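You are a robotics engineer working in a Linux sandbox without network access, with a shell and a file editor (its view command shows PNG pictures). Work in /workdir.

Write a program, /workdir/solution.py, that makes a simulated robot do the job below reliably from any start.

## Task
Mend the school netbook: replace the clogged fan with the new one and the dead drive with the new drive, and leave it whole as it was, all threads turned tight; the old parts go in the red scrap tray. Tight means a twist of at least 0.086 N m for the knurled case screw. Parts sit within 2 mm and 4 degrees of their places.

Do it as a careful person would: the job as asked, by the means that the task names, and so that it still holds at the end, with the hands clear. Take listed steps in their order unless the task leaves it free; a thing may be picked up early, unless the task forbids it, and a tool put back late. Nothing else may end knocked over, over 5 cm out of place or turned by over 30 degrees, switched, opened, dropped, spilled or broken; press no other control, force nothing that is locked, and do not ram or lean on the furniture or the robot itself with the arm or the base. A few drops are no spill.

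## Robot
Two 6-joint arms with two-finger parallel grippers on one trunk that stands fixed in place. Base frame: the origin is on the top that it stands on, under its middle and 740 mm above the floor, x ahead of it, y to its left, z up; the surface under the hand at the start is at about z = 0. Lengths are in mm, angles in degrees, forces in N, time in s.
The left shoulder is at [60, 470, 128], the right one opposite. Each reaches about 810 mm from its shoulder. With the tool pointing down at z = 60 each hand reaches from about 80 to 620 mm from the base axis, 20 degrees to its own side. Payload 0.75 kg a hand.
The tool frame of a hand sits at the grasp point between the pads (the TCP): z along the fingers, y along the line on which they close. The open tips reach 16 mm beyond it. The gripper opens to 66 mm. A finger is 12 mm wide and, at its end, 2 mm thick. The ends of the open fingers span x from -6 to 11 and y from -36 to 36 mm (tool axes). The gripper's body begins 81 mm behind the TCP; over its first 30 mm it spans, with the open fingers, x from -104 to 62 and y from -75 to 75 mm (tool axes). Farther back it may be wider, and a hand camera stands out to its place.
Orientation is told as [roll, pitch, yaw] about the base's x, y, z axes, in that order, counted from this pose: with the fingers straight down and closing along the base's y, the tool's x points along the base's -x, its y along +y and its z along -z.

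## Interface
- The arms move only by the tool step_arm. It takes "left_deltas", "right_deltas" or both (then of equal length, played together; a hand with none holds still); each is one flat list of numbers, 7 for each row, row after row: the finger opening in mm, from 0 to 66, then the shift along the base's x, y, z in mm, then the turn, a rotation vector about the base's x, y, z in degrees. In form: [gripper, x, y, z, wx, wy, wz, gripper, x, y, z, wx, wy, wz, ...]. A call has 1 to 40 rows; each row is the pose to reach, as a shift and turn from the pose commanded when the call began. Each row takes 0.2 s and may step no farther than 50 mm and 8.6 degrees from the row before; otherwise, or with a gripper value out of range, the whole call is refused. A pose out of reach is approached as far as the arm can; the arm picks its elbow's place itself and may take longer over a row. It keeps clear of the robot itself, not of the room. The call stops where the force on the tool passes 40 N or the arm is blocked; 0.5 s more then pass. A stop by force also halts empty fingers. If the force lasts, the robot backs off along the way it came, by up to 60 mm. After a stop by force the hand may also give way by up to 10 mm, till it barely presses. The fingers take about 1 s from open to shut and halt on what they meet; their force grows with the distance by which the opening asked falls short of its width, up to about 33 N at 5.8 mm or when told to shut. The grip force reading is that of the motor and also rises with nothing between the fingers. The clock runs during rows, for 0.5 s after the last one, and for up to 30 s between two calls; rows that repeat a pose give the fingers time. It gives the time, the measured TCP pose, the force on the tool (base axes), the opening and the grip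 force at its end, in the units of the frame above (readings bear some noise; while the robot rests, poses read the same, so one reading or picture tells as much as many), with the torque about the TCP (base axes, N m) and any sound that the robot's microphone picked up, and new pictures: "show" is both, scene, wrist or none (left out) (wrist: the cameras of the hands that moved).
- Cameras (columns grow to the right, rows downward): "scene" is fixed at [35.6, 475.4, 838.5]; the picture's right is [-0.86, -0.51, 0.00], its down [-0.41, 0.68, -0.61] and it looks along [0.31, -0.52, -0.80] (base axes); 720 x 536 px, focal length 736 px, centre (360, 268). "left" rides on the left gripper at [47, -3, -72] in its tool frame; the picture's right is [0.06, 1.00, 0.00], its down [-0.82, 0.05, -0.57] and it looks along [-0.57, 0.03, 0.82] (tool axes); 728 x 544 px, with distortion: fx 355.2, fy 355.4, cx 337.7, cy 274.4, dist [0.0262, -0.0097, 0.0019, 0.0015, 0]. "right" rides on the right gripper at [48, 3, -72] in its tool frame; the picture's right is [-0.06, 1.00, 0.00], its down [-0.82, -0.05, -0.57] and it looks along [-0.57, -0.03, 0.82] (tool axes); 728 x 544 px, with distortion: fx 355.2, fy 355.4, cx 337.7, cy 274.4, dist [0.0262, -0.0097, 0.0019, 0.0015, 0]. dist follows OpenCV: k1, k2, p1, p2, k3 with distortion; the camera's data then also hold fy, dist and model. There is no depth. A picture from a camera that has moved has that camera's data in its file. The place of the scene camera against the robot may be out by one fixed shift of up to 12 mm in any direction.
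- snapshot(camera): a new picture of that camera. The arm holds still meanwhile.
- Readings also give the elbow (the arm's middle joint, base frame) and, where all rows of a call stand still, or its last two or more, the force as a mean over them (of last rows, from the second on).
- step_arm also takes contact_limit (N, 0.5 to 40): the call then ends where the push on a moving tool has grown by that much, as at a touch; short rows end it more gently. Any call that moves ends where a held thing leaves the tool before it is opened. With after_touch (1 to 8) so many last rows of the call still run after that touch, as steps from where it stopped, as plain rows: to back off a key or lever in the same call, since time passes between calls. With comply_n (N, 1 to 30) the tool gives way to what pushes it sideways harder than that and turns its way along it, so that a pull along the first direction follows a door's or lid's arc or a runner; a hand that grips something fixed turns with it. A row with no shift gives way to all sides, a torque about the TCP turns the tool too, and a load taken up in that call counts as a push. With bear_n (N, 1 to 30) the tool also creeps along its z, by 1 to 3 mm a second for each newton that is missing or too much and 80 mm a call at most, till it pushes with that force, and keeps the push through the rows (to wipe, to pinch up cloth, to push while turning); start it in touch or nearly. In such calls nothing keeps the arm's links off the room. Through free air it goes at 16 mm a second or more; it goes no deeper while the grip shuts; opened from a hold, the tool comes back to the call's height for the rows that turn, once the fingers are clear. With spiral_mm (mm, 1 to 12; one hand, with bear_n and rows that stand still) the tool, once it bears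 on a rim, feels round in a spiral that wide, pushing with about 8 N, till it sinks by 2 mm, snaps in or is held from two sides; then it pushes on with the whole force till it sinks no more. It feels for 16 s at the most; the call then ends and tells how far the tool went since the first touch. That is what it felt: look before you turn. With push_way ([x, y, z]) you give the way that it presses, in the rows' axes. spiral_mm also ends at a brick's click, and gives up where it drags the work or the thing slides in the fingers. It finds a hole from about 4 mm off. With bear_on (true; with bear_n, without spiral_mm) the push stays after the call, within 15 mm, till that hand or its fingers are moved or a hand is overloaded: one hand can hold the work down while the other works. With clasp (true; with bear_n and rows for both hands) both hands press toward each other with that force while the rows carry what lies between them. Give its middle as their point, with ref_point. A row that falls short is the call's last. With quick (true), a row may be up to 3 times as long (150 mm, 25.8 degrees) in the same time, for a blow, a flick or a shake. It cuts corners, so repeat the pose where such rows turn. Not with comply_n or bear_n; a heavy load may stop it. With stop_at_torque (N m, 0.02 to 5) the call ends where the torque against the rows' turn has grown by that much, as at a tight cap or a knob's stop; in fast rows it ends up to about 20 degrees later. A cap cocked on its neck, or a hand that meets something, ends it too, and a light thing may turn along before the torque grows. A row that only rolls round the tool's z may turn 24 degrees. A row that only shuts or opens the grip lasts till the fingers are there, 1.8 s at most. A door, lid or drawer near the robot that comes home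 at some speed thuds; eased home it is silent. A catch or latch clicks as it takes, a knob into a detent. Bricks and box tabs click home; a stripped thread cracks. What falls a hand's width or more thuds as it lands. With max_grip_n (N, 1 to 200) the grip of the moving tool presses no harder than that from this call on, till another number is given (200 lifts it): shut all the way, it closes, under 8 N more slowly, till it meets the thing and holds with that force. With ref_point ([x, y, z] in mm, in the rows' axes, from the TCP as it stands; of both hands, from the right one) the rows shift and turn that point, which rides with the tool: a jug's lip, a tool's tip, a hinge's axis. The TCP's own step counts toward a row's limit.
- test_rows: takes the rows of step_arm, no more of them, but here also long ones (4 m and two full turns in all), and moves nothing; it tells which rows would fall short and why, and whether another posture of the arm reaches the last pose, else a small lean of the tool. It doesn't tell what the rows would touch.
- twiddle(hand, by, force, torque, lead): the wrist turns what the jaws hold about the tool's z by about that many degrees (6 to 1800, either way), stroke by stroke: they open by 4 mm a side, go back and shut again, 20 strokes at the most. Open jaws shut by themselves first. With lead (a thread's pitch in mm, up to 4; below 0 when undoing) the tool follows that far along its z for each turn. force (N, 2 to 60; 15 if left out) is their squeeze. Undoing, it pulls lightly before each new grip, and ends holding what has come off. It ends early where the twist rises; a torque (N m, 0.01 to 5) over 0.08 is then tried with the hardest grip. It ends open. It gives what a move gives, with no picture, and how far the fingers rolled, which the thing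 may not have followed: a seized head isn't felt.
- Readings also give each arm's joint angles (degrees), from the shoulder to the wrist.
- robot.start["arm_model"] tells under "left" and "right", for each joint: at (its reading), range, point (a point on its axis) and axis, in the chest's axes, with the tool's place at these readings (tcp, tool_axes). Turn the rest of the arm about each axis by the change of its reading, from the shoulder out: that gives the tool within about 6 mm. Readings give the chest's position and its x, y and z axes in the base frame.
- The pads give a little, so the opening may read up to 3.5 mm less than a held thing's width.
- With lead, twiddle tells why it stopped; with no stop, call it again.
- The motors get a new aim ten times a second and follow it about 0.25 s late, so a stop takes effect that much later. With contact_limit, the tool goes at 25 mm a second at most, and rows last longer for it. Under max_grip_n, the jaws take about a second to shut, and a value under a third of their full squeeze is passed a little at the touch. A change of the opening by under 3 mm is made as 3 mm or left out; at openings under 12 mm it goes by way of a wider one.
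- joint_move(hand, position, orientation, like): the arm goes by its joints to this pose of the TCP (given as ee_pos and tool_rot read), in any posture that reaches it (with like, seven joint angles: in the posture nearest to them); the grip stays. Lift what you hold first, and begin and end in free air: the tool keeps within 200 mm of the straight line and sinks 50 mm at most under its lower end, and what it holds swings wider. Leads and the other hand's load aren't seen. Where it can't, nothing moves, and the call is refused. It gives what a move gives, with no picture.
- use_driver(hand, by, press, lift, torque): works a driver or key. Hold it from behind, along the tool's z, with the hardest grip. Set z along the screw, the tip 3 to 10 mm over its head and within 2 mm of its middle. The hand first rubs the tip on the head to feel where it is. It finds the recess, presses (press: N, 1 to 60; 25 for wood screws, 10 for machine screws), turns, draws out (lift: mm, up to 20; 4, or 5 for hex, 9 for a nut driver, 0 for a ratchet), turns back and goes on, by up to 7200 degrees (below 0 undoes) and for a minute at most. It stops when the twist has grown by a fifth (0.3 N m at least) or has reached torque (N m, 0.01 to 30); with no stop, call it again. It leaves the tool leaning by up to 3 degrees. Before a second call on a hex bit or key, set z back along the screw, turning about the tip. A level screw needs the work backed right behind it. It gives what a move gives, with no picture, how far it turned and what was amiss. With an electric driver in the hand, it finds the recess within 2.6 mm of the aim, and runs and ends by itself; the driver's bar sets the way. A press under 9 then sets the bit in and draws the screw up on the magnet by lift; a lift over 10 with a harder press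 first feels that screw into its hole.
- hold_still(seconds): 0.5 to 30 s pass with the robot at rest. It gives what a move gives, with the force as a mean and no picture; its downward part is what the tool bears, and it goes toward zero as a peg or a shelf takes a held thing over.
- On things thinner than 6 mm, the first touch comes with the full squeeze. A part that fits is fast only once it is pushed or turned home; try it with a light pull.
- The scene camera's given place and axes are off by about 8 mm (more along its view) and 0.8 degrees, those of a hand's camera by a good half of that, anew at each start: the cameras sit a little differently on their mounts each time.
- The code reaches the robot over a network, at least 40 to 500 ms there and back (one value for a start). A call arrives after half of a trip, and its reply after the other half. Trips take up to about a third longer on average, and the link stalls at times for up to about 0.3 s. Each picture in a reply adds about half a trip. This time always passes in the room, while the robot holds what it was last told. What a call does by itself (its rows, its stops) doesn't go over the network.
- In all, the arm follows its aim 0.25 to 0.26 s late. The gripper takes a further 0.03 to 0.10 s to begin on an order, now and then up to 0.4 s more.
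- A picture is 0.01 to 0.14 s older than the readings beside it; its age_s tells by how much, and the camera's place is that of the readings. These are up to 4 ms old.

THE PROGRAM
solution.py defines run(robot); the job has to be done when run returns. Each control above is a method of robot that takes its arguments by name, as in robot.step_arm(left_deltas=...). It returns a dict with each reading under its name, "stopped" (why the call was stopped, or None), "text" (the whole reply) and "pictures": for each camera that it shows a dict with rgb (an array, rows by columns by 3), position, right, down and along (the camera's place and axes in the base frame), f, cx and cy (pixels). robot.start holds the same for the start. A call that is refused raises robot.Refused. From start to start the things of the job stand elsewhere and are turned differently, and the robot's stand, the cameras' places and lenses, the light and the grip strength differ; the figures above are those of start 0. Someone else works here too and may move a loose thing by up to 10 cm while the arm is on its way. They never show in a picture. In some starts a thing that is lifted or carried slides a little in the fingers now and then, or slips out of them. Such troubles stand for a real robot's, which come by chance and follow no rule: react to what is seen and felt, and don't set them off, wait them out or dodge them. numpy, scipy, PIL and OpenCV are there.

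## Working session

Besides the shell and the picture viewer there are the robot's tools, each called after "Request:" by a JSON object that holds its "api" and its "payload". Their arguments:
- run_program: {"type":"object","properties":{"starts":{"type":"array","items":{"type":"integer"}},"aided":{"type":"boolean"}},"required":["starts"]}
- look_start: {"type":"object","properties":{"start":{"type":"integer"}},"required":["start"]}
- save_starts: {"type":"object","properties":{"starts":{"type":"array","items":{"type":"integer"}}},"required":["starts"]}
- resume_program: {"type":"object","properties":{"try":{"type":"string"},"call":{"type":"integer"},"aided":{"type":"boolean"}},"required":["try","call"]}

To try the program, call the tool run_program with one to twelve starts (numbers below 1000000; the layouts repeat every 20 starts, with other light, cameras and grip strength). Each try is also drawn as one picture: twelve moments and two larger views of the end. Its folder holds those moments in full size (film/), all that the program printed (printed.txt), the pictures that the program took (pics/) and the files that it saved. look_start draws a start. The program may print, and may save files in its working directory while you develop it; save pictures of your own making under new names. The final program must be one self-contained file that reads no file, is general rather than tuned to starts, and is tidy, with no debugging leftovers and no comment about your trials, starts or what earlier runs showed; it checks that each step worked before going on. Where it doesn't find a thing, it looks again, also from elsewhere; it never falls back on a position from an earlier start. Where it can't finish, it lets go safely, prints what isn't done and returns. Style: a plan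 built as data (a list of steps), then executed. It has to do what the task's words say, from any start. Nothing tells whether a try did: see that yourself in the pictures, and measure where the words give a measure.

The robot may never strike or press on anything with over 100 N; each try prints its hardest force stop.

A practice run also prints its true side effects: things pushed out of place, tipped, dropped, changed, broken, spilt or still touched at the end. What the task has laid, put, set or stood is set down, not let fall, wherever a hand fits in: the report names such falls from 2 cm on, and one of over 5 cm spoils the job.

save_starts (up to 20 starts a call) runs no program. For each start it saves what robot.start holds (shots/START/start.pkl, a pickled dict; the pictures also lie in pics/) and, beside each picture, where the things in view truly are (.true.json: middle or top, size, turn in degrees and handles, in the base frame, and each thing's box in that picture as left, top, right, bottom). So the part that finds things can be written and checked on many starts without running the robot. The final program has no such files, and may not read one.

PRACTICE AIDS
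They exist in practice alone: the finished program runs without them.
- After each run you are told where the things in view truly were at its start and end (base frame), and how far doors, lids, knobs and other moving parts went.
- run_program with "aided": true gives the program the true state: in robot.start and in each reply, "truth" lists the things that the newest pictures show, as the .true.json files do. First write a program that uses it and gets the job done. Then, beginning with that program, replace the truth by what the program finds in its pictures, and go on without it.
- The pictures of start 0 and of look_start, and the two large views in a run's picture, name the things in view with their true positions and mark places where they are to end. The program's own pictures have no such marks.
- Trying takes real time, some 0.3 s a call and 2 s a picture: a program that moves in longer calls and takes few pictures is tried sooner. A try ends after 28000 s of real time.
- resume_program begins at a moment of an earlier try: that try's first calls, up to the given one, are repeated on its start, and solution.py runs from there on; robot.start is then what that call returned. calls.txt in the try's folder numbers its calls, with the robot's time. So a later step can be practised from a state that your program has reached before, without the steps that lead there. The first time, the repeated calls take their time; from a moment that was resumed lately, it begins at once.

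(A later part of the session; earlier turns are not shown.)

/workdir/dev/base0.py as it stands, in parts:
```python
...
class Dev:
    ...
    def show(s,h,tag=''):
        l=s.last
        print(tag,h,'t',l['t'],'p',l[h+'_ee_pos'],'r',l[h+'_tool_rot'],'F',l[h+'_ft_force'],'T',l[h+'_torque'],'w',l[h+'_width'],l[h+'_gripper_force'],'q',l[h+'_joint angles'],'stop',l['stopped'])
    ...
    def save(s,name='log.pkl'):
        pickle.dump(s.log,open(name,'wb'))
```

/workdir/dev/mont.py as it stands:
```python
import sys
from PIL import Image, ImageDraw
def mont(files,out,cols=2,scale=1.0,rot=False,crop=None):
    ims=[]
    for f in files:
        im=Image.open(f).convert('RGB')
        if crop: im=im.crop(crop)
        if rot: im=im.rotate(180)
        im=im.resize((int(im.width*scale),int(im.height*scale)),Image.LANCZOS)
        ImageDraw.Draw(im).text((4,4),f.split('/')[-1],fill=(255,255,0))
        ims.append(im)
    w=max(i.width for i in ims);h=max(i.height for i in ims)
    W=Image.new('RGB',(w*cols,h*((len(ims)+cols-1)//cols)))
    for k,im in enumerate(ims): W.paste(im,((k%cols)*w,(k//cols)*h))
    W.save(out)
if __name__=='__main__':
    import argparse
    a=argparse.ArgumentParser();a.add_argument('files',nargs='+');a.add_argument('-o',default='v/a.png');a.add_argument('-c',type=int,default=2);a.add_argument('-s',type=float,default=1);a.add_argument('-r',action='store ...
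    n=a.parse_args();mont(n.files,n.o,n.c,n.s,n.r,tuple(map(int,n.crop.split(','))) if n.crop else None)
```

View /workdir/v/a.png

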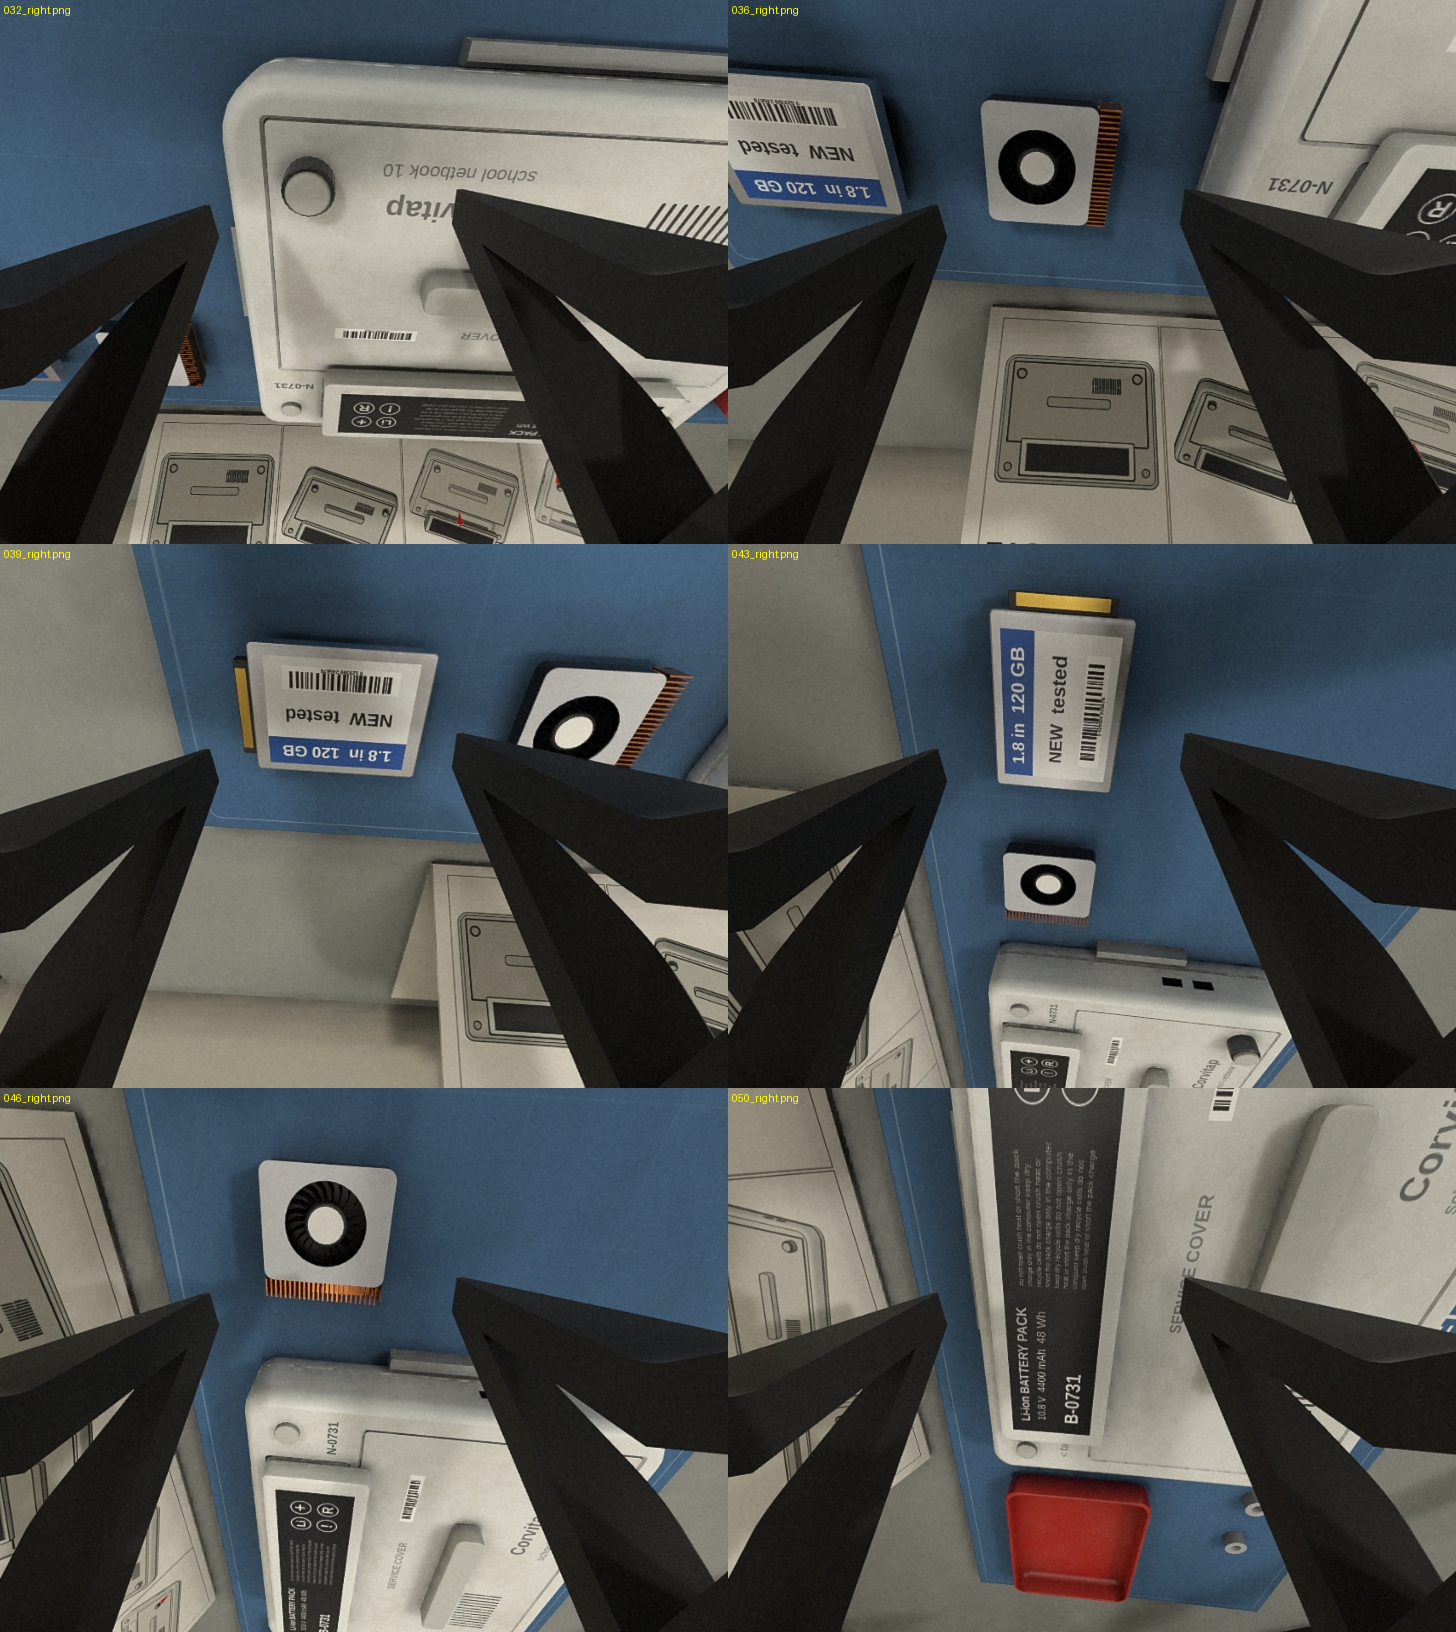

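```bash
cd /workdir; python3 -c "
import pickle
L=pickle.load(open('runs/002_start3/log.pkl','rb'))
print(type(L[0][2]['truth']), str(L[0][2]['truth'])[:300])
n=0
for i,(nm,kw,r) in enumerate(L):
    if nm=='snapshot' and i in(13,31):
        print(i,kw,r['taken']); print(r['truth']); print({a:b for a,b in r['pictures'][kw['camera']].items() if a!='rgb'})
print(L[2][2]['truth'])
for s in range(0,20,3):
    d=pickle.load(open(f'shots/{s}/start.pkl','rb'))
    for c in ('left','right'):
        p=d['pictures'][c]; print(s,c,p['rgb'].shape,p['f'],p['fy'],p['cx'],p['cy'],p['dist'])
"; python3 dev/mont.py shots/{9,10,11,12,13,14,15,16,17,19}/pics/000_scene.png -c 4 -s 0.55 -o v/a.png
```

```text
<class 'list'> [{'name': 'new fan', 'centre': [410.0, -245.0, 25.0], 'size': [52.0, 50.0, 10.0], 'yaw': -90.0, 'tilt': 0, 'foot_top_z': [20.0, 30.0]}, {'name': 'new drive', 'centre': [410.0, -350.0, 24.0], 'size': [78.0, 54.0, 8.0], 'yaw': -90.0, 'tilt': 0, 'foot_top_z': [20.0, 28.0]}, {'name': 'service cover', 'c
31 {'camera': 'right'} 
[{'name': 'new fan', 'centre': [410.0, -245.0, 25.0], 'size': [52.0, 50.0, 10.0], 'yaw': -90.0, 'tilt': 0, 'foot_top_z': [20.0, 30.0]}, {'name': 'new drive', 'centre': [410.0, -350.0, 24.0], 'size': [78.0, 54.0, 8.0], 'yaw': -90.0, 'tilt': 0, 'foot_top_z': [20.0, 28.0]}, {'name': 'service cover', 'centre': [321.0, -45.0, 54.0], 'size': [235.0, 128.0, 14.0], 'yaw': -90.0, 'tilt': 0, 'foot_top_z': [47.0, 61.0]}, {'name': 'knurled case screw', 'centre': [277.0, 58.0, 52.0], 'size': [18.0, 18.0, 19.0], 'yaw': -90.0, 'tilt': 0, 'foot_top_z': [42.0, 61.0]}, {'name': 'knurled case screw', 'centre': [277.0, -148.0, 52.0], 'size': [18.0, 18.0, 19.0], 'yaw': -90.0, 'tilt': 0, 'foot_top_z': [42.0, 61.0]}, {'name': 'long-life battery', 'centre': [407.0, -45.0, 47.0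], 'size': [189.0, 54.0, 30.0], 'yaw': -90.0, 'tilt': 0, 'foot_top_z': [32.0, 62.0]}, {'name': 'clogged fan', 'centre': [320.0, 5.0, 41.0], 'size': [52.0, 50.0, 10.0], 'yaw': -90.0, 'tilt': 0, 'foot_top_z': [36.0, 46.0]}, {'name': 'scrap tray', 'top': [390.0, 215.0, 16.0], 'size': [154.0, 104.0], 'yaw': -90.0}, {'name': 'school netbook', 'centre': [345.0, -45.0, 33.0], 'size': [266.0, 200.0, 41.0], 'yaw': -90.0, 'tilt': 0, 'foot_top_z': [12.0, 53.0]}, {'name': 'blue work board', 'centre': [340.0, -45.0, 11.0], 'size': [760.0, 300.0, 22.0], 'yaw': -90.0, 'tilt': 0, 'foot_top_z': [0.0, 22.0]}, {'name': 'red scrap tray', 'centre': [390.0, 215.0, 23.0], 'size': [160.0, 110.0, 22.0], 'yaw': -90.0, 'tilt': 0, 'foot_top_z': [12.0, 34.0]}, {'name': 'netbook leaflet', 'centre': [610.0, -70.0, 133.0], 'size': [420.0, 193.0, 265.0], 'yaw': -90.0, 'tilt': 0, 'foot_top_z': [0.0, 265.0]}]
{'position': array([ 353.4, -241.8,  172.6]), 'right': array([0.0539, 0.9986, 0.0015]), 'down': array([ 0.8178, -0.045 ,  0.5737]), 'along': array([ 0.5729, -0.0297, -0.8191]), 'f': 355.2, 'cx': 337.7, 'cy': 274.4, 'fy': 355.4, 'dist': array([ 0.0262, -0.0097,  0.0019,  0.0015,  0.    ]), 'model': 'radial', 'age_s': 0.035}
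[{'name': 'new fan', 'centre': [410.0, -245.0, 25.0], 'size': [52.0, 50.0, 10.0], 'yaw': -90.0, 'tilt': 0, 'foot_top_z': [20.0, 30.0]}, {'name': 'new drive', 'centre': [410.0, -350.0, 24.0], 'size': [78.0, 54.0, 8.0], 'yaw': -90.0, 'tilt': 0, 'foot_top_z': [20.0, 28.0]}, {'name': 'service cover', 'centre': [321.0, -45.0, 54.0], 'size': [235.0, 128.0, 14.0], 'yaw': -90.0, 'tilt': 0, 'foot_top_z': [47.0, 61.0]}, {'name': 'knurled case screw', 'centre': [277.0, 58.0, 52.0], 'size': [18.0, 18.0, 19.0], 'yaw': -90.0, 'tilt': 0, 'foot_top_z': [42.0, 61.0]}, {'name': 'knurled case screw', 'centre': [277.0, -148.0, 52.0], 'size': [18.0, 18.0, 19.0], 'yaw': -90.0, 'tilt': 0, 'foot_top_z': [42.0, 61.0]}, {'name': 'long-life battery', 'centre': [407.0, -45.0, 47.0], 'size': [189.0, 54.0, 30.0], 'yaw': -90.0, 'tilt': 0, 'foot_top_z': [32.0, 62.0]}, {'name': 'clogged fan', 'centre': [320.0, 5.0, 41.0], 'size': [52.0, 50.0, 10.0], 'yaw': -90.0, 'tilt': 0, 'foot_top_z': [36.0, 46.0]}, {'name': 'scrap tray', 'top': [390.0, 215.0, 16.0], 'size': [154.0, 104.0], 'yaw': -90.0}, {'name': 'red scrap tray', 'centre': [390.0, 215.0, 23.0], 'size': [160.0, 110.0, 22.0], 'yaw': -90.0, 'tilt': 0, 'foot_top_z': [12.0, 34.0]}, {'name': 'school netbook', 'centre': [345.0, -45.0, 33.0], 'size': [266.0, 200.0, 41.0], 'yaw': -90.0, 'tilt': 0, 'foot_top_z': [12.0, 53.0]}, {'name': 'blue work board', 'centre': [340.0, -45.0, 11.0], 'size': [760.0, 300.0, 22.0], 'yaw': -90.0, 'tilt': 0, 'foot_top_z': [0.0, 22.0]}, {'name': 'netbook leaflet', 'centre': [610.0, -70.0, 133.0], 'size': [420.0, 193.0, 265.0], 'yaw': -90.0, 'tilt': 0, 'foot_top_z': [0.0, 265.0]}]
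0 left (544, 728, 3) 355.2 355.4 337.7 274.4 [ 0.0262 -0.0097  0.0019  0.0015  0.    ]
0 right (544, 728, 3) 355.2 355.4 337.7 274.4 [ 0.0262 -0.0097  0.0019  0.0015  0.    ]
3 left (544, 728, 3) 355.2 355.4 337.7 274.4 [ 0.0262 -0.0097  0.0019  0.0015  0.    ]
3 right (544, 728, 3) 355.2 355.4 337.7 274.4 [ 0.0262 -0.0097  0.0019  0.0015  0.    ]
6 left (544, 728, 3) 355.2 355.4 337.7 274.4 [ 0.0262 -0.0097  0.0019  0.0015  0.    ]
6 right (544, 728, 3) 355.2 355.4 337.7 274.4 [ 0.0262 -0.0097  0.0019  0.0015  0.    ]
9 left (544, 728, 3) 355.2 355.4 337.7 274.4 [ 0.0262 -0.0097  0.0019  0.0015  0.    ]
9 right (544, 728, 3) 355.2 355.4 337.7 274.4 [ 0.0262 -0.0097  0.0019  0.0015  0.    ]
12 left (544, 728, 3) 355.2 355.4 337.7 274.4 [ 0.0262 -0.0097  0.0019  0.0015  0.    ]
12 right (544, 728, 3) 355.2 355.4 337.7 274.4 [ 0.0262 -0.0097  0.0019  0.0015  0.    ]
15 left (544, 728, 3) 355.2 355.4 337.7 274.4 [ 0.0262 -0.0097  0.0019  0.0015  0.    ]
15 right (544, 728, 3) 355.2 355.4 337.7 274.4 [ 0.0262 -0.0097  0.0019  0.0015  0.    ]
18 left (544, 728, 3) 355.2 355.4 337.7 274.4 [ 0.0262 -0.0097  0.0019  0.0015  0.    ]
18 right (544, 728, 3) 355.2 355.4 337.7 274.4 [ 0.0262 -0.0097  0.0019  0.0015  0.    ]
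```

View /workdir/v/a.png

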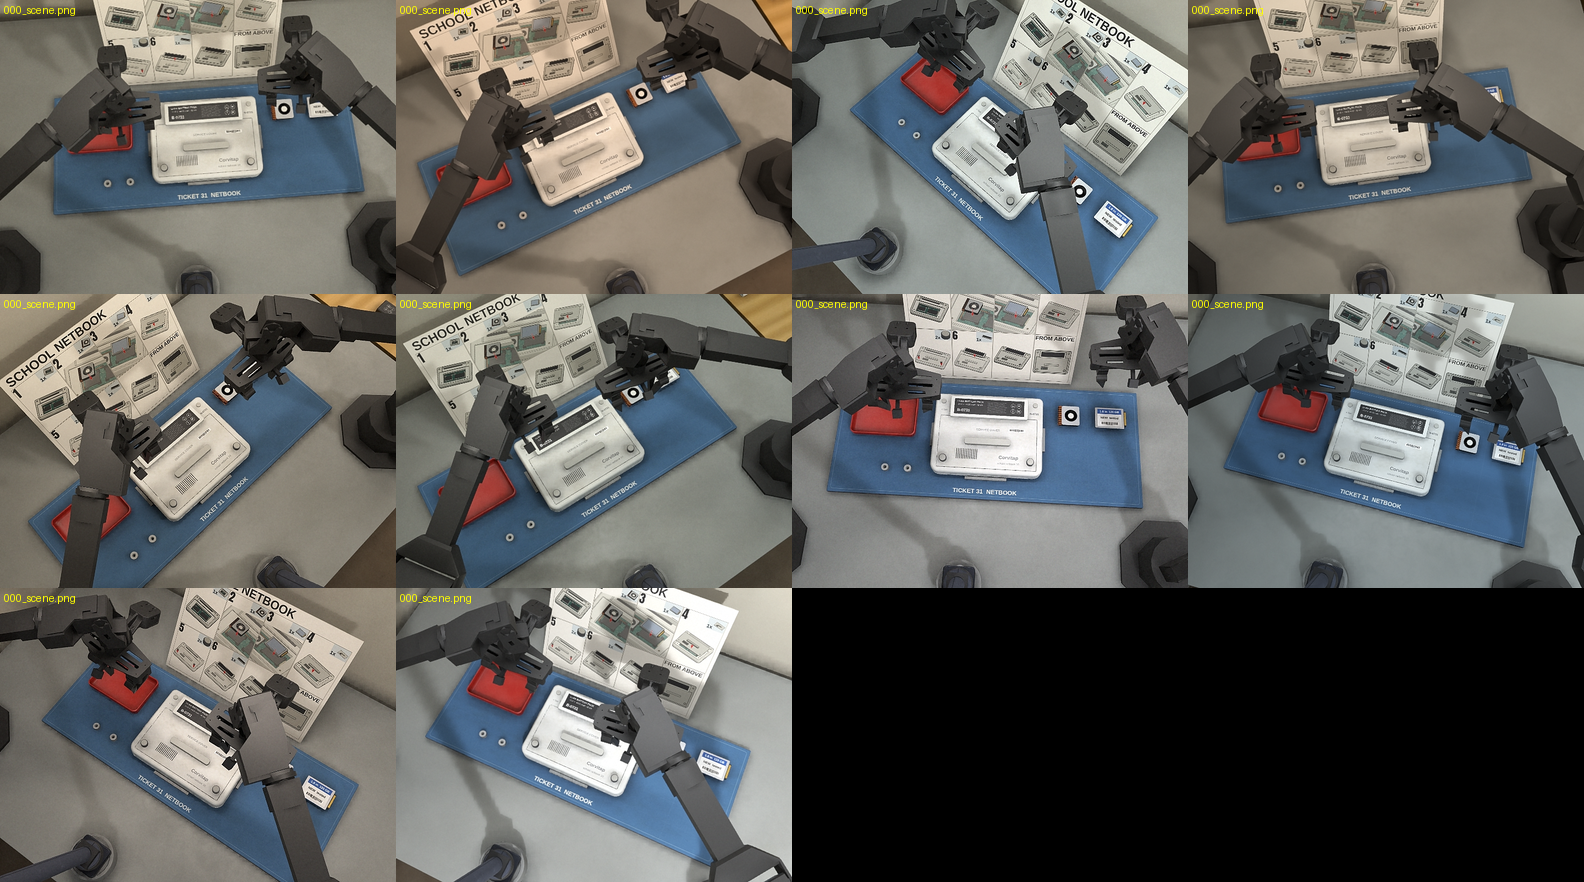

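```bash
cd /workdir; mkdir -p src; cat > src/10_geom.py <<'EOF'
import numpy as np
import cv2
from scipy.ndimage import gaussian_filter1d, maximum_filter1d
from scipy.spatial.transform import Rotation

# ---------------------------------------------------------------- geometry
# Poses are 4x4 matrices in mm. A twist is [shift in mm, rotation vector in degrees].

DOWN = np.diag([-1.0, 1.0, -1.0])


def turn(vector):
    return Rotation.from_rotvec(np.radians(np.asarray(vector, float))).as_matrix()


def turn_vector(matrix):
    return np.degrees(Rotation.from_matrix(matrix).as_rotvec())


def pose(position=(0, 0, 0), matrix=None):
    result = np.eye(4)
    result[:3, 3] = position
    if matrix is not None:
        result[:3, :3] = matrix
    return result


def flat(x, y, z=0.0, yaw=0.0):
    return pose((x, y, z), turn((0, 0, yaw)))


def inv(a):
    return pose(-a[:3, :3].T @ a[:3, 3], a[:3, :3].T)


def moved(a, points):
    return np.asarray(points, float) @ a[:3, :3].T + a[:3, 3]


def from_twist(twist):
    return pose(twist[:3], turn(twist[3:]))


def to_twist(a):
    return np.r_[a[:3, 3], turn_vector(a[:3, :3])]


def heading(a):
    return np.degrees(np.arctan2(a[1, 0], a[0, 0]))


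def tilt(a):
    return np.degrees(np.arccos(np.clip(a[2, 2], -1, 1)))


def wrap(angle, period=360.0):
    return (angle + period / 2) % period - period / 2


def skew(v):
    return np.array([[0, -v[2], v[1]], [v[2], 0, -v[0]], [-v[1], v[0], 0.0]])


def adjoint(a):
    """Carries a twist from the frame a into the frame in which a is given."""
    result = np.zeros((6, 6))
    result[:3, :3] = result[3:, 3:] = a[:3, :3]
    result[:3, 3:] = skew(a[:3, 3]) @ a[:3, :3] * np.pi / 180
    return result


def spread(shift, angle, frame=None):
    """Covariance of a twist with these standard deviations in the given frame."""
    cov = np.diag(np.r_[np.broadcast_to(shift, 3), np.broadcast_to(angle, 3)].astype(float) ** 2)
    return cov if frame is None else carried(cov, frame)


def carried(cov, frame):
    return adjoint(frame) @ cov @ adjoint(frame).T
EOF
cat > src/20_vision.py <<'EOF'


# ---------------------------------------------------------------- fitting outlines to pictures
# An outline is an array with a row for each sample: point, tangent, kind, slack in mm.
# Seen from above, what the kind names lies on the left of the tangent.

LIGHT, DARK, BLUE, RED, GREEN, GROOVE, STRIPE, ANY = range(8)


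def line(a, b, kind, slack=0.1, step=3.0):
    a, b = np.array(a, float), np.array(b, float)
    length = np.linalg.norm(b - a)
    count = max(1, int(length / step))
    rows = np.empty((count, 8))
    rows[:, :3] = a + np.outer((np.arange(count) + 0.5) / count, b - a)
    rows[:, 3:] = [*(b - a) / length, kind, slack]
    return rows


def box(x0, x1, y0, y1, z, kind, slack=0.1, step=3.0, corner=1.0, sides="nrfl"):
    """A level rectangle with the kind inside; its sides are near, right, far and left."""
    ends = {"n": ((x0, y1 - corner), (x0, y0 + corner)), "r": ((x0 + corner, y0), (x1 - corner, y0)),
            "f": ((x1, y0 + corner), (x1, y1 - corner)), "l": ((x1 - corner, y1), (x0 + corner, y1))}
    return np.vstack([line((*ends[s][0], z), (*ends[s][1], z), kind, slack, step) for s in sides])


def ring(x, y, z, radius, kind, slack=0.1, count=20):
    angle = np.arange(count) * 2 * np.pi / count
    c, s, one = np.cos(angle), np.sin(angle), np.ones(count)
    return np.c_[x + radius * c, y + radius * s, z * one, -s, c, 0 * one, kind * one, slack * one]


def placed(a, outline):
    return np.c_[moved(a, outline[:, :3]), outline[:, 3:6] @ a[:3, :3].T, outline[:, 6:]]


class View:
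    """One picture, with its lens and a mask of what hides the work."""

    def __init__(self, picture):
        self.rgb = np.asarray(picture["rgb"])[..., :3]
        self.focal = np.array([picture["f"], picture.get("fy", picture["f"])], float)
        self.centre = np.array([picture["cx"], picture["cy"]], float) - 0.5
        self.dist = np.array(picture.get("dist", np.zeros(5)), float)
        self.told = pose(picture["position"], Rotation.from_matrix(
            np.c_[picture["right"], picture["down"], picture["along"]]).as_matrix())
        self.smooth = cv2.GaussianBlur(self.rgb.astype(np.float32), (0, 0), 0.6)
        self.hidden = np.zeros(self.rgb.shape[:2], np.uint8)

    def project(self, points):
        xy = points[..., :2] / np.maximum(points[..., 2:], 1.0)
        xy = np.clip(xy, -1.8, 1.8)
        x, y = xy[..., 0], xy[..., 1]
        k1, k2, p1, p2, k3 = self.dist
        r2 = x * x + y * y
        radial = 1 + r2 * (k1 + r2 * (k2 + r2 * k3))
        bent = np.stack([x * radial + 2 * p1 * x * y + p2 * (r2 + 2 * x * x),
                         y * radial + p1 * (r2 + 2 * y * y) + 2 * p2 * x * y], -1)
        return bent * self.focal + self.centre

    def rays(self, pixels):
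        matrix = np.array([[self.focal[0], 0, self.centre[0]], [0, self.focal[1], self.centre[1]], [0, 0, 1]])
        xy = cv2.undistortPoints(np.asarray(pixels, float).reshape(-1, 1, 2), matrix, self.dist)[:, 0]
        return np.c_[xy, np.ones(len(xy))]

    def sample(self, pixels, image=None):
        pixels = pixels.astype(np.float32)
        return cv2.remap(self.smooth if image is None else image, pixels[..., 0], pixels[..., 1],
                         cv2.INTER_LINEAR, borderMode=cv2.BORDER_REPLICATE)

    def clear(self, pixels):
        rows, cols = self.hidden.shape
        u, v = np.rint(pixels[..., 0]).astype(int), np.rint(pixels[..., 1]).astype(int)
        inside = (u > 1) & (u < cols - 2) & (v > 1) & (v < rows - 2)
        return inside & (self.hidden[np.clip(v, 0, rows - 1), np.clip(u, 0, cols - 1)] == 0)

    def silhouette(self, points, margin):
        """Mask of a convex body, given by points in the camera's frame."""
        mask = np.zeros_like(self.hidden)
        i, j = np.triu_indices(len(points), 1)
        share = np.linspace(0, 1, 12)[:, None, None]
        cloud = (points[i] * share + points[j] * (1 - share)).reshape(-1, 3)
        cloud = cloud[cloud[:, 2] > 5]
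        if len(cloud) > 2:
            hull = cv2.convexHull(np.rint(self.project(cloud)).astype(np.int32))
            cv2.fillConvexPoly(mask, hull, 1)
            cv2.polylines(mask, [hull], True, 1, max(1, 2 * margin))
        return mask

    def plan(self, camera, xs, ys, z):
        """The level plane at height z, resampled on a grid; and where it is seen."""
        grid = np.stack(np.meshgrid(xs, ys, [z], indexing="ij"), -1)[:, :, 0]
        local = moved(inv(camera), grid)
        pixels = self.project(local)
        return self.sample(pixels), self.clear(pixels) & (local[..., 2] > 10)


def across(view, outline, at):
    """Where the samples show, their left-hand normals, and how these pixels move with a twist."""
    points = outline[:, :3]
    local = moved(at, points)
    pixels = view.project(local)
    slope = np.stack([(view.project(local + 0.05 * axis) - pixels) / 0.05 for axis in at[:3, :3].T], -1)
    tangent = np.einsum("nij,nj->ni", slope, outline[:, 3:6])
    tangent /= np.linalg.norm(tangent, axis=1, keepdims=True) + 1e-9
    normal = np.c_[tangent[:, 1], -tangent[:, 0]]
    shift = np.einsum("ni,nij->nj", normal, slope)
    usable = (local[:, 2] > 15) & (np.abs(local[:, :2]).max(1) < 1.3 * local[:, 2]) & view.clear(pixels)
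    return pixels, normal, np.c_[shift, np.cross(points, shift) * np.pi / 180], usable


def responses(view, kinds, pixels, normal, reach):
    """How much each spot along each normal looks like the sample's kind of edge."""
    pad = 5
    offsets = np.arange(-reach - pad, reach + pad + 1)
    spots = pixels[:, None] + offsets[None, :, None] * normal[:, None]
    along = np.c_[normal[:, 1], -normal[:, 0]][:, None]
    rgb = sum(view.sample(spots + k * along) for k in (-2, -1, 0, 1, 2)) / 5
    grey = rgb.mean(-1)
    level = gaussian_filter1d(grey, 2.5, axis=1) + 25
    red, green, blue = rgb.transpose(2, 0, 1)
    channel = np.select([kinds[:, None] == k for k in (DARK, BLUE, RED, GREEN)],
                        [-grey, blue - red, 0.7 * (red - green), 1.5 * (green - red)], grey)
    result = gaussian_filter1d(channel, 0.8, axis=1, order=1) / level
    bend = gaussian_filter1d(grey, 1.1, axis=1, order=2) / level
    slope = gaussian_filter1d(grey, 1.1, axis=1, order=1) / level
    result[kinds == GROOVE] = (2 * bend - 0.7 * np.abs(slope))[kinds == GROOVE]
    result[kinds == STRIPE] = (-4 * bend - 1.4 * np.abs(slope))[kinds == STRIPE]
    result[kinds == ANY] = np.abs(result[kinds == ANY])
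    clear = maximum_filter1d((~view.clear(spots)).astype(np.uint8), 5, axis=1) == 0
    return np.where(clear, result, 0)[:, pad:-pad], clear[:, pad:-pad]


def search(view, outline, at, cov, rng):
    """The twist, within the given spread, that lays the outline on the most edges."""
    pixels, normal, jacobian, usable = across(view, outline, at)
    usable = np.flatnonzero(usable)
    if len(usable) < 6:
        return np.zeros(6)
    usable = usable[np.linspace(0, len(usable) - 1, min(len(usable), 260)).astype(int)]
    root = np.linalg.cholesky(cov + 1e-9 * np.eye(6))
    moves = jacobian[usable] @ root
    width = np.median(np.linalg.norm(moves, axis=1))
    reach = int(np.clip(3.5 * width + 4, 6, 110))
    strength, clear = responses(view, outline[usable, 6], pixels[usable], normal[usable], reach)
    peaks = np.where(strength >= maximum_filter1d(strength, 3, axis=1), np.clip(strength / 0.06, 0, 1), 0)
    offsets = np.arange(-reach, reach + 1)
    distance2 = (offsets[:, None] - offsets[None]) ** 2.0
    index = np.arange(len(usable))
    guesses, blur = rng.standard_normal((2500, 6)) * 1.1, max(width / 3, 1.2)
    guesses[0] = 0
    scale = np.linalg.inv(np.eye(6) + moves.T @ moves / len(usable) / blur ** 2)
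    while True:
        field = (peaks[:, None, :] * np.exp(-distance2 / (2 * blur ** 2)).astype(np.float32)).max(-1)
        field = np.where(clear, field, 0.3)
        landed = np.clip(np.rint(guesses @ moves.T).astype(int) + reach, 0, 2 * reach)
        score = field[index, landed].mean(1) - 0.004 * (guesses ** 2).sum(1)
        best = guesses[np.argsort(-score)[:40]]
        if blur <= 1.2:
            return root @ best[0]
        blur = max(blur * 0.7, 1.19)
        scale = np.linalg.inv(4 * np.eye(6) + 6 * moves.T @ moves / len(usable) / blur ** 2)
        guesses = np.vstack([best, np.repeat(best, 40, 0)
                             + rng.standard_normal((1600, 6)) @ np.linalg.cholesky(scale).T])


def matches(view, outline, at, reach):
    """Offsets of the nearest fitting edges, their Jacobians and deviations; and how many could show."""
    pixels, normal, jacobian, usable = across(view, outline, at)
    index = np.flatnonzero(usable)
    if not len(index):
        return index, np.zeros(0), np.zeros((0, 6)), np.zeros(0), 0
    strength, clear = responses(view, outline[index, 6], pixels[index], normal[index], reach + 1)
    before, here, after = strength[:, :-2], strength[:, 1:-1], strength[:, 2:]
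    offsets = np.arange(-reach, reach + 1)
    peak = (here >= before) & (here > after) & (here > 0.018) & clear[:, :-2] & clear[:, 2:]
    best = np.argmax(peak * np.sqrt(np.abs(here)) * np.exp(-0.5 * (offsets / (0.6 * reach)) ** 2), axis=1)
    rows = np.arange(len(index))
    a, b, c = before[rows, best], here[rows, best], after[rows, best]
    found = peak[rows, best]
    offset = offsets[best] + 0.5 * (a - c) / np.minimum(a - 2 * b + c, -1e-9)
    per_mm = np.linalg.norm(jacobian[index, :3], axis=1)
    deviation = np.sqrt(0.25 ** 2 + (0.012 / np.maximum(b, 0.01)) ** 2 + (outline[index, 7] * per_mm) ** 2)
    return index[found], offset[found], jacobian[index[found]], deviation[found], int(clear[:, reach + 1].sum())


class Fit:
    """An outline laid on a picture: its pose in the camera's frame, and how well it is known."""

    def __init__(self, view, outline, guess, cov, coarse=True):
        rng = np.random.default_rng(0)
        self.at = guess
        if coarse:
            for share in (1.0, 0.09):
                self.at = self.at @ from_twist(search(view, outline, self.at, cov * share, rng))
        prior = np.linalg.inv(cov + 1e-9 * np.eye(6))
        for reach in (6, 4, 3, 3):
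            index, offset, jacobian, deviation, self.shown = matches(view, outline, self.at, reach)
            step, away = np.zeros(6), to_twist(inv(guess) @ self.at)
            for soften in (reach / 2, reach / 3, 1, 1):
                misfit = (offset - jacobian @ step) / deviation
                weight = 1 / (1 + (misfit / (1.5 * soften)) ** 2) ** 2 / deviation ** 2 / 5
                self.information = jacobian.T @ (weight[:, None] * jacobian)
                step = np.linalg.solve(self.information + prior, jacobian.T @ (weight * offset) - prior @ away)
            self.at = self.at @ from_twist(step)
        self.agreeing = index[np.abs(offset - jacobian @ step) < 2.5 * deviation]
        self.share = len(self.agreeing) / max(self.shown, 1)
        self.cov = np.linalg.inv(self.information + prior)
EOF
cat > dev/lib.py <<'EOF'
import glob, json, pickle, sys, os
from PIL import Image
def _load(names):
    for f in sorted(glob.glob('/workdir/src/*.py')):
        if any(os.path.basename(f).startswith(n) for n in names): exec(compile(open(f).read(),f,'exec'),globals())
_load(os.environ.get('PARTS','10,20,30').split(','))
def loadpic(path):
    d=json.load(open(path[:-4]+'.json')); d['rgb']=np.array(Image.open(path).convert('RGB')); return d
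def overlay(view,items,scale=2):
    im=cv2.resize(view.rgb,None,fx=scale,fy=scale,interpolation=cv2.INTER_CUBIC).copy()
    for outline,at,good in items:
        loc=moved(at,outline[:,:3]); px=(view.project(loc)+0.5)*scale-0.5
        g=np.zeros(len(outline),bool)
        if good is not None: g[good]=True
        for p,ok,z in zip(px,g,loc[:,2]):
            if z>10: cv2.circle(im,(int(round(p[0]*16)),int(round(p[1]*16))),20,(0,255,0) if ok else (255,0,255),-1,cv2.LINE_AA,4)
    return im
def grid(ims,out,cols=2):
    h=max(i.shape[0] for i in ims);w=max(i.shape[1] for i in ims)
    W=np.zeros((h*((len(ims)+cols-1)//cols),w*cols,3),np.uint8)
    for k,im in enumerate(ims): W[(k//cols)*h:(k//cols)*h+im.shape[0],(k%cols)*w:(k%cols)*w+im.shape[1]]=im
    Image.fromarray(W).save(out)
def darkmask(view):
    g=cv2.GaussianBlur(view.rgb.max(-1),(0,0),1.5); m=(g<62).astype(np.uint8)
    m=cv2.morphologyEx(m,cv2.MORPH_OPEN,np.ones((5,5),np.uint8))
    n,lab=cv2.connectedComponents(m); keep=set(lab[-2,:])|set(lab[280:,1])|set(lab[280:,-2]); keep.discard(0)
    return cv2.dilate(np.isin(lab,list(keep)).astype(np.uint8),np.ones((7,7),np.uint8))
def ortho(view,cam,x0,x1,y0,y1,z,res=0.25,step=10):
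    xs=np.arange(x1,x0,-res); ys=np.arange(y1,y0,-res)
    sm=view.smooth; view.smooth=view.rgb.astype(np.float32)
    im,ok=view.plan(cam,xs,ys,z); view.smooth=sm
    return np.clip(im,0,255).astype(np.uint8),ok
def ticks(im,x0,x1,y0,y1,res,step=10):
    im=np.ascontiguousarray(im)
    for x in np.arange(np.ceil(x0/step)*step,x1,step):
        r=int(round((x1-x)/res)); cv2.putText(im,f'{x:.0f}',(8,r+4),0,0.38,(255,255,0),1)
        for y in np.arange(np.ceil(y0/step)*step,y1,step):
            c=int(round((y1-y)/res)); cv2.drawMarker(im,(c,r),(255,0,255),cv2.MARKER_CROSS,5)
    for y in np.arange(np.ceil(y0/step)*step,y1,step):
        c=int(round((y1-y)/res)); cv2.putText(im,f'{y:.0f}',(c-12,12),0,0.38,(255,255,0),1)
    return im
np.set_printoptions(precision=2,suppress=True,linewidth=170)
EOF
cat > dev/m1.py <<'EOF'
from lib import *
import time
M=np.vstack([box(-155,145,-380,380,12,BLUE,0.7,10),
 box(-87.5,40.5,-117.5,117.5,51,GROOVE,0.5,4,3,'nrl'),
 box(-100,100,-133,133,45,LIGHT,3,8,15),
 ring(-68,103,61,8,LIGHT,.5),ring(-68,-103,61,8,LIGHT,.5),
 box(-10,100,180,340,34,RED,1,8,10),
 ring(65,-200,30,7,LIGHT,1),box(38,92,-338,-266,28,LIGHT,1,4,3,'nfl'),box(40,90,-226,-182,30,LIGHT,1,4,4,'nfr')])
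W=flat(345,-45)
ims=[];out={}
for f in sorted(glob.glob('runs/002_start3/pics/*_[lr]*.png')):
    if f.split('/')[-1][:3] in('006','008','010','025'): continue
    v=View(loadpic(f)); v.hidden=darkmask(v)
    g=inv(v.told)@W
    t=time.time()
    F=Fit(v,M,g,spread(8,2.5,inv(g)))
    cam=W@inv(F.at); e=cam@inv(v.told)
    print(f[-13:],round(F.share,2),F.shown,cam[:3,3]-v.told[:3,3],turn_vector(e[:3,:3]),round(time.time()-t,2))
    out[f]=inv(F.at)
    ims.append(cv2.resize(overlay(v,[(M,F.at,F.agreeing)],1),None,fx=.7,fy=.7,interpolation=cv2.INTER_AREA))
grid(ims,'v/a.png',3); pickle.dump(out,open('dev/cams.pkl','wb'))
EOF
PYTHONPATH=dev python3 dev/m1.py
```

```text
Traceback (most recent call last):
  File "/workdir/dev/m1.py", line 1, in <module>
    from lib import *
  File "/workdir/dev/lib.py", line 6, in <module>
    _load(os.environ.get('PARTS','10,20,30').split(','))
    ~~~~~^^^^^^^^^^^^^^^^^^^^^^^^^^^^^^^^^^^^^^^^^^^^^^^
  File "/workdir/dev/lib.py", line 5, in _load
    if any(os.path.basename(f).startswith(n) for n in names): exec(compile(open(f).read(),f,'exec'),globals())
                                                              ~~~~^^^^^^^^^^^^^^^^^^^^^^^^^^^^^^^^^^^^^^^^^^^^
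  File "/workdir/src/10_geom.py", line 2, in <module>
    import cv2
ModuleNotFoundError: No module named 'cv2'
```

View /workdir/v/a.png

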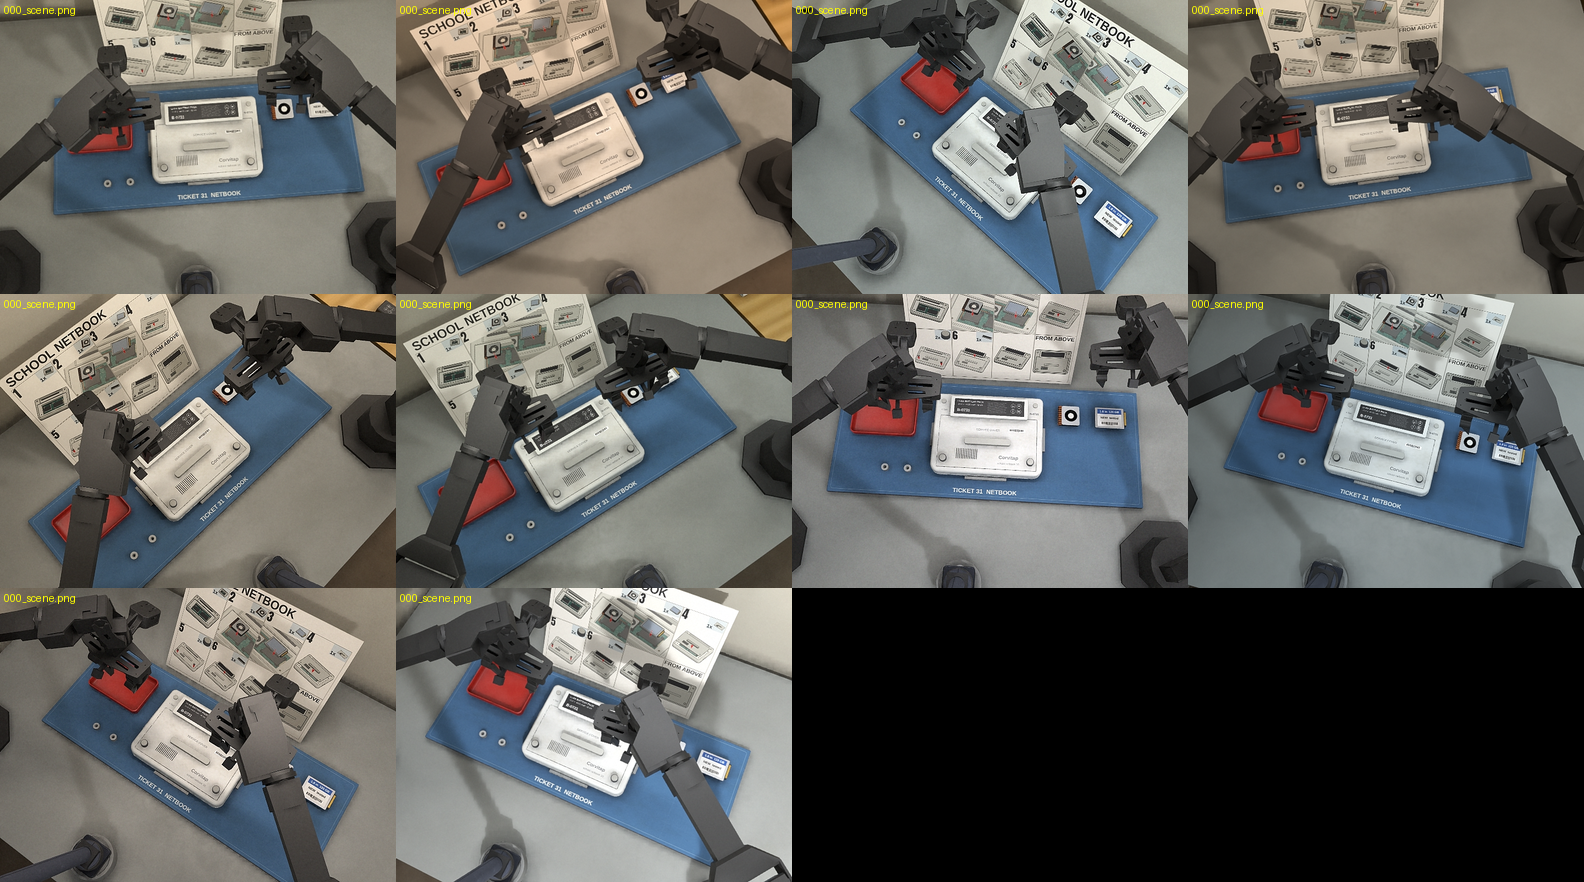

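```bash
cd /workdir; python3 dev/m1.py
```

```text
/000_left.png 0.99 138 [11.34  0.7  -1.26] [ 3.48  0.88 -0.33] 0.06
000_right.png 0.93 171 [-2.82  4.78 -1.32] [-0.97 -4.36  5.32] 0.05
/014_left.png 0.86 175 [11.42  2.15 -0.84] [ 3.27  0.6  -0.57] 0.08
/017_left.png 0.93 183 [10.18  1.84 -1.82] [ 3.25  0.63 -1.45] 0.11
/021_left.png 1.0 99 [10.23  1.48 -0.39] [ 3.07  1.61 -1.45] 0.04
029_right.png 1.02 255 [-7.03  7.22 -7.23] [ 1.57 -4.47  4.02] 0.13
032_right.png 0.82 173 [-4.17  5.31 -2.52] [ 0.43 -4.14  6.75] 0.11
036_right.png 0.86 116 [-3.11  3.86 -1.89] [-1.42 -4.22  6.45] 0.06
039_right.png 0.92 74 [-2.69  0.95 -0.58] [-2.24 -3.77  6.54] 0.05
043_right.png 0.88 257 [1.04 6.78 3.8 ] [-2.35 -3.65  6.77] 0.13
046_right.png 0.9 187 [0.04 9.29 2.39] [-1.38 -3.99  6.64] 0.14
050_right.png 0.91 201 [-3.31 10.02  0.44] [-0.2  -4.37  5.6 ] 0.08
```

View /workdir/v/a.png

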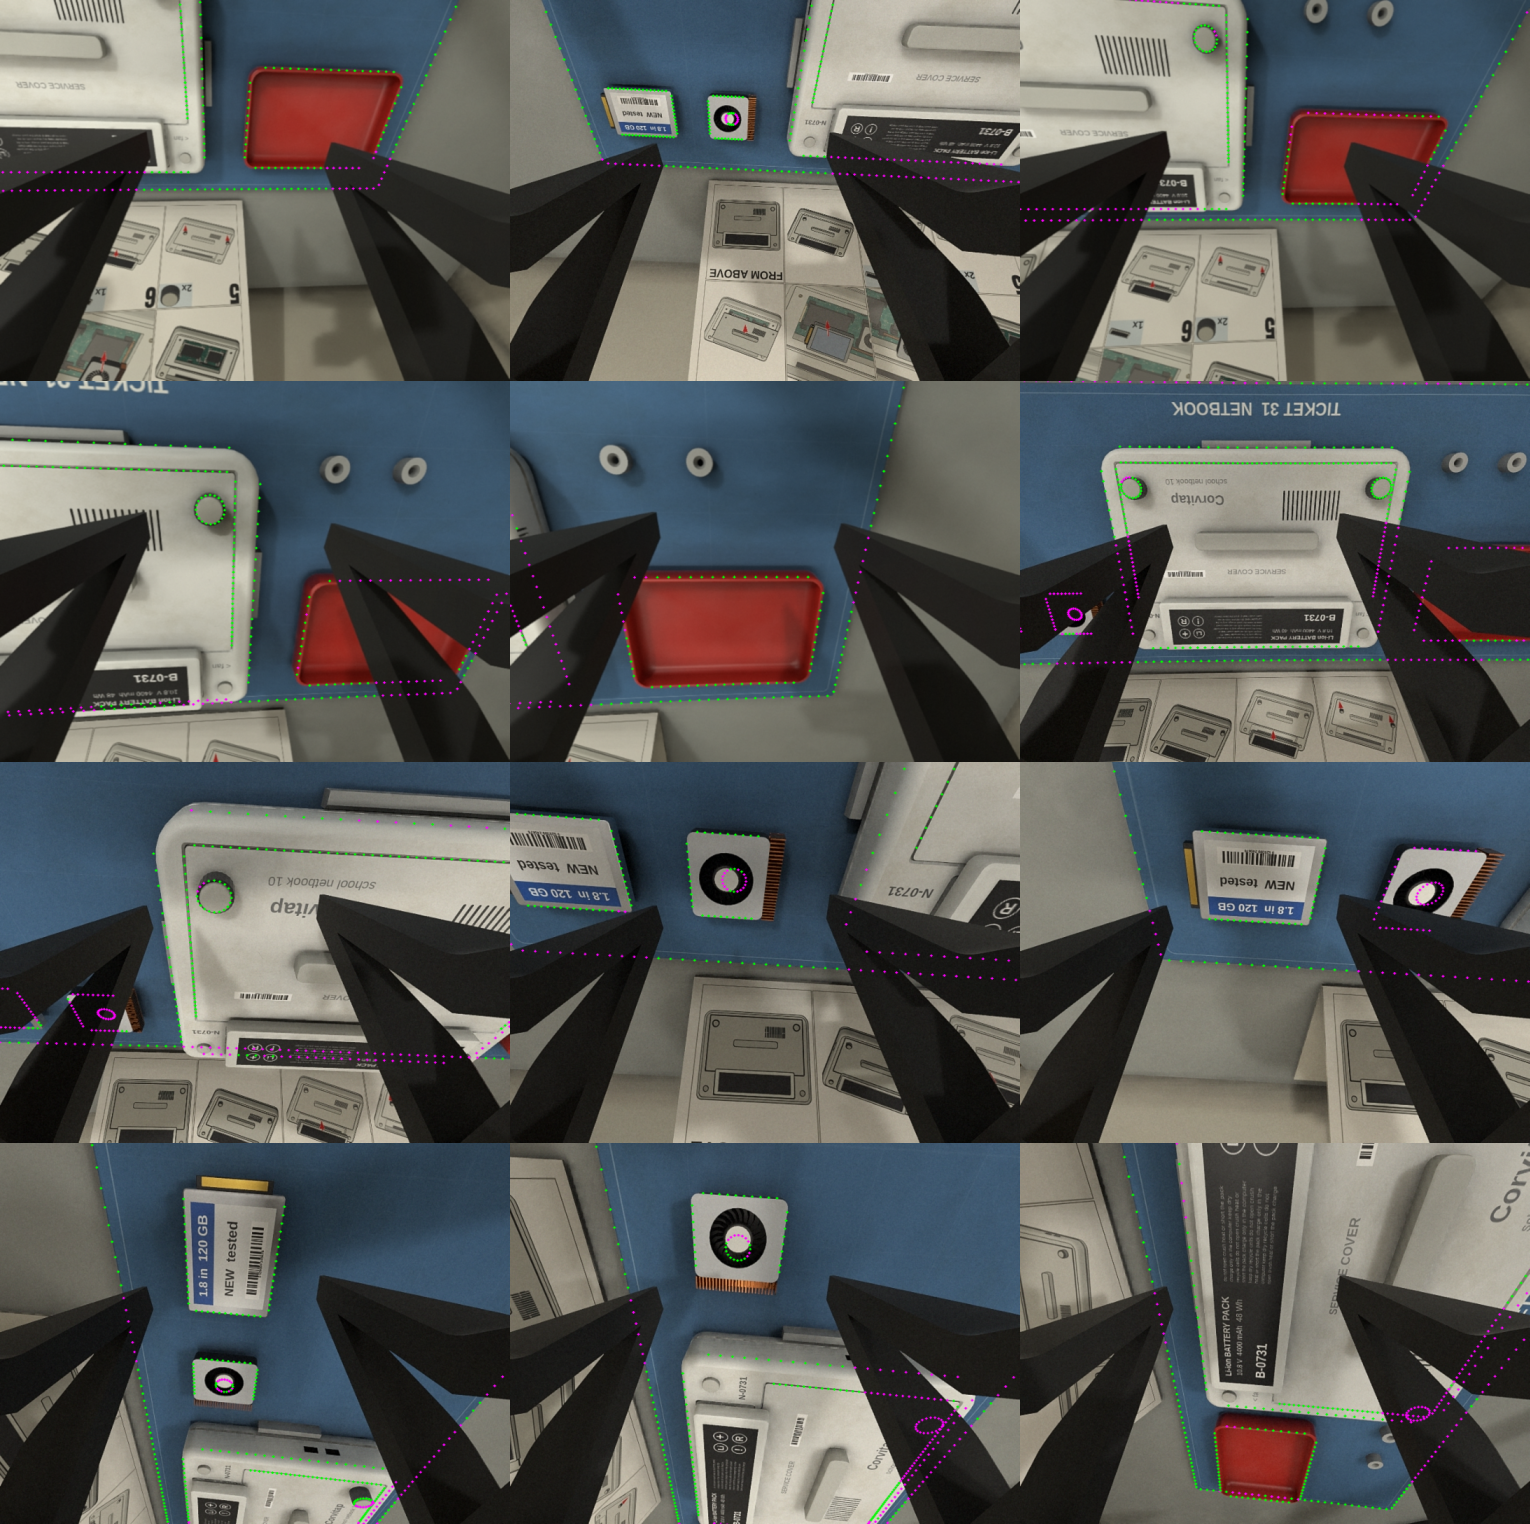

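```bash
cd /workdir; cat > dev/m2.py <<'EOF'
from lib import *
C=pickle.load(open('dev/cams.pkl','rb'))
P='runs/002_start3/pics/'
def O(n,*a,res=.25):
    v=View(loadpic(P+n+'.png')); im,ok=ortho(v,C[P+n+'.png'],*a,res=res); return ticks(im,*a[:4],res)
a=O('029_right',-110,45,-140,140,51,res=.25)
b=O('029_right',30,95,-140,140,62,res=.25)
grid([np.vstack([b,a])],'v/a.png',1)
a=O('039_right',30,100,-350,-260,28,res=.125)
b=O('046_right',30,100,-235,-165,30,res=.125)
c=O('021_left',-100,-55,160,250,22,res=.125)
grid([a,b,c],'v/b.png',2)
EOF
python3 dev/m2.py
```

```text
(no output)
```

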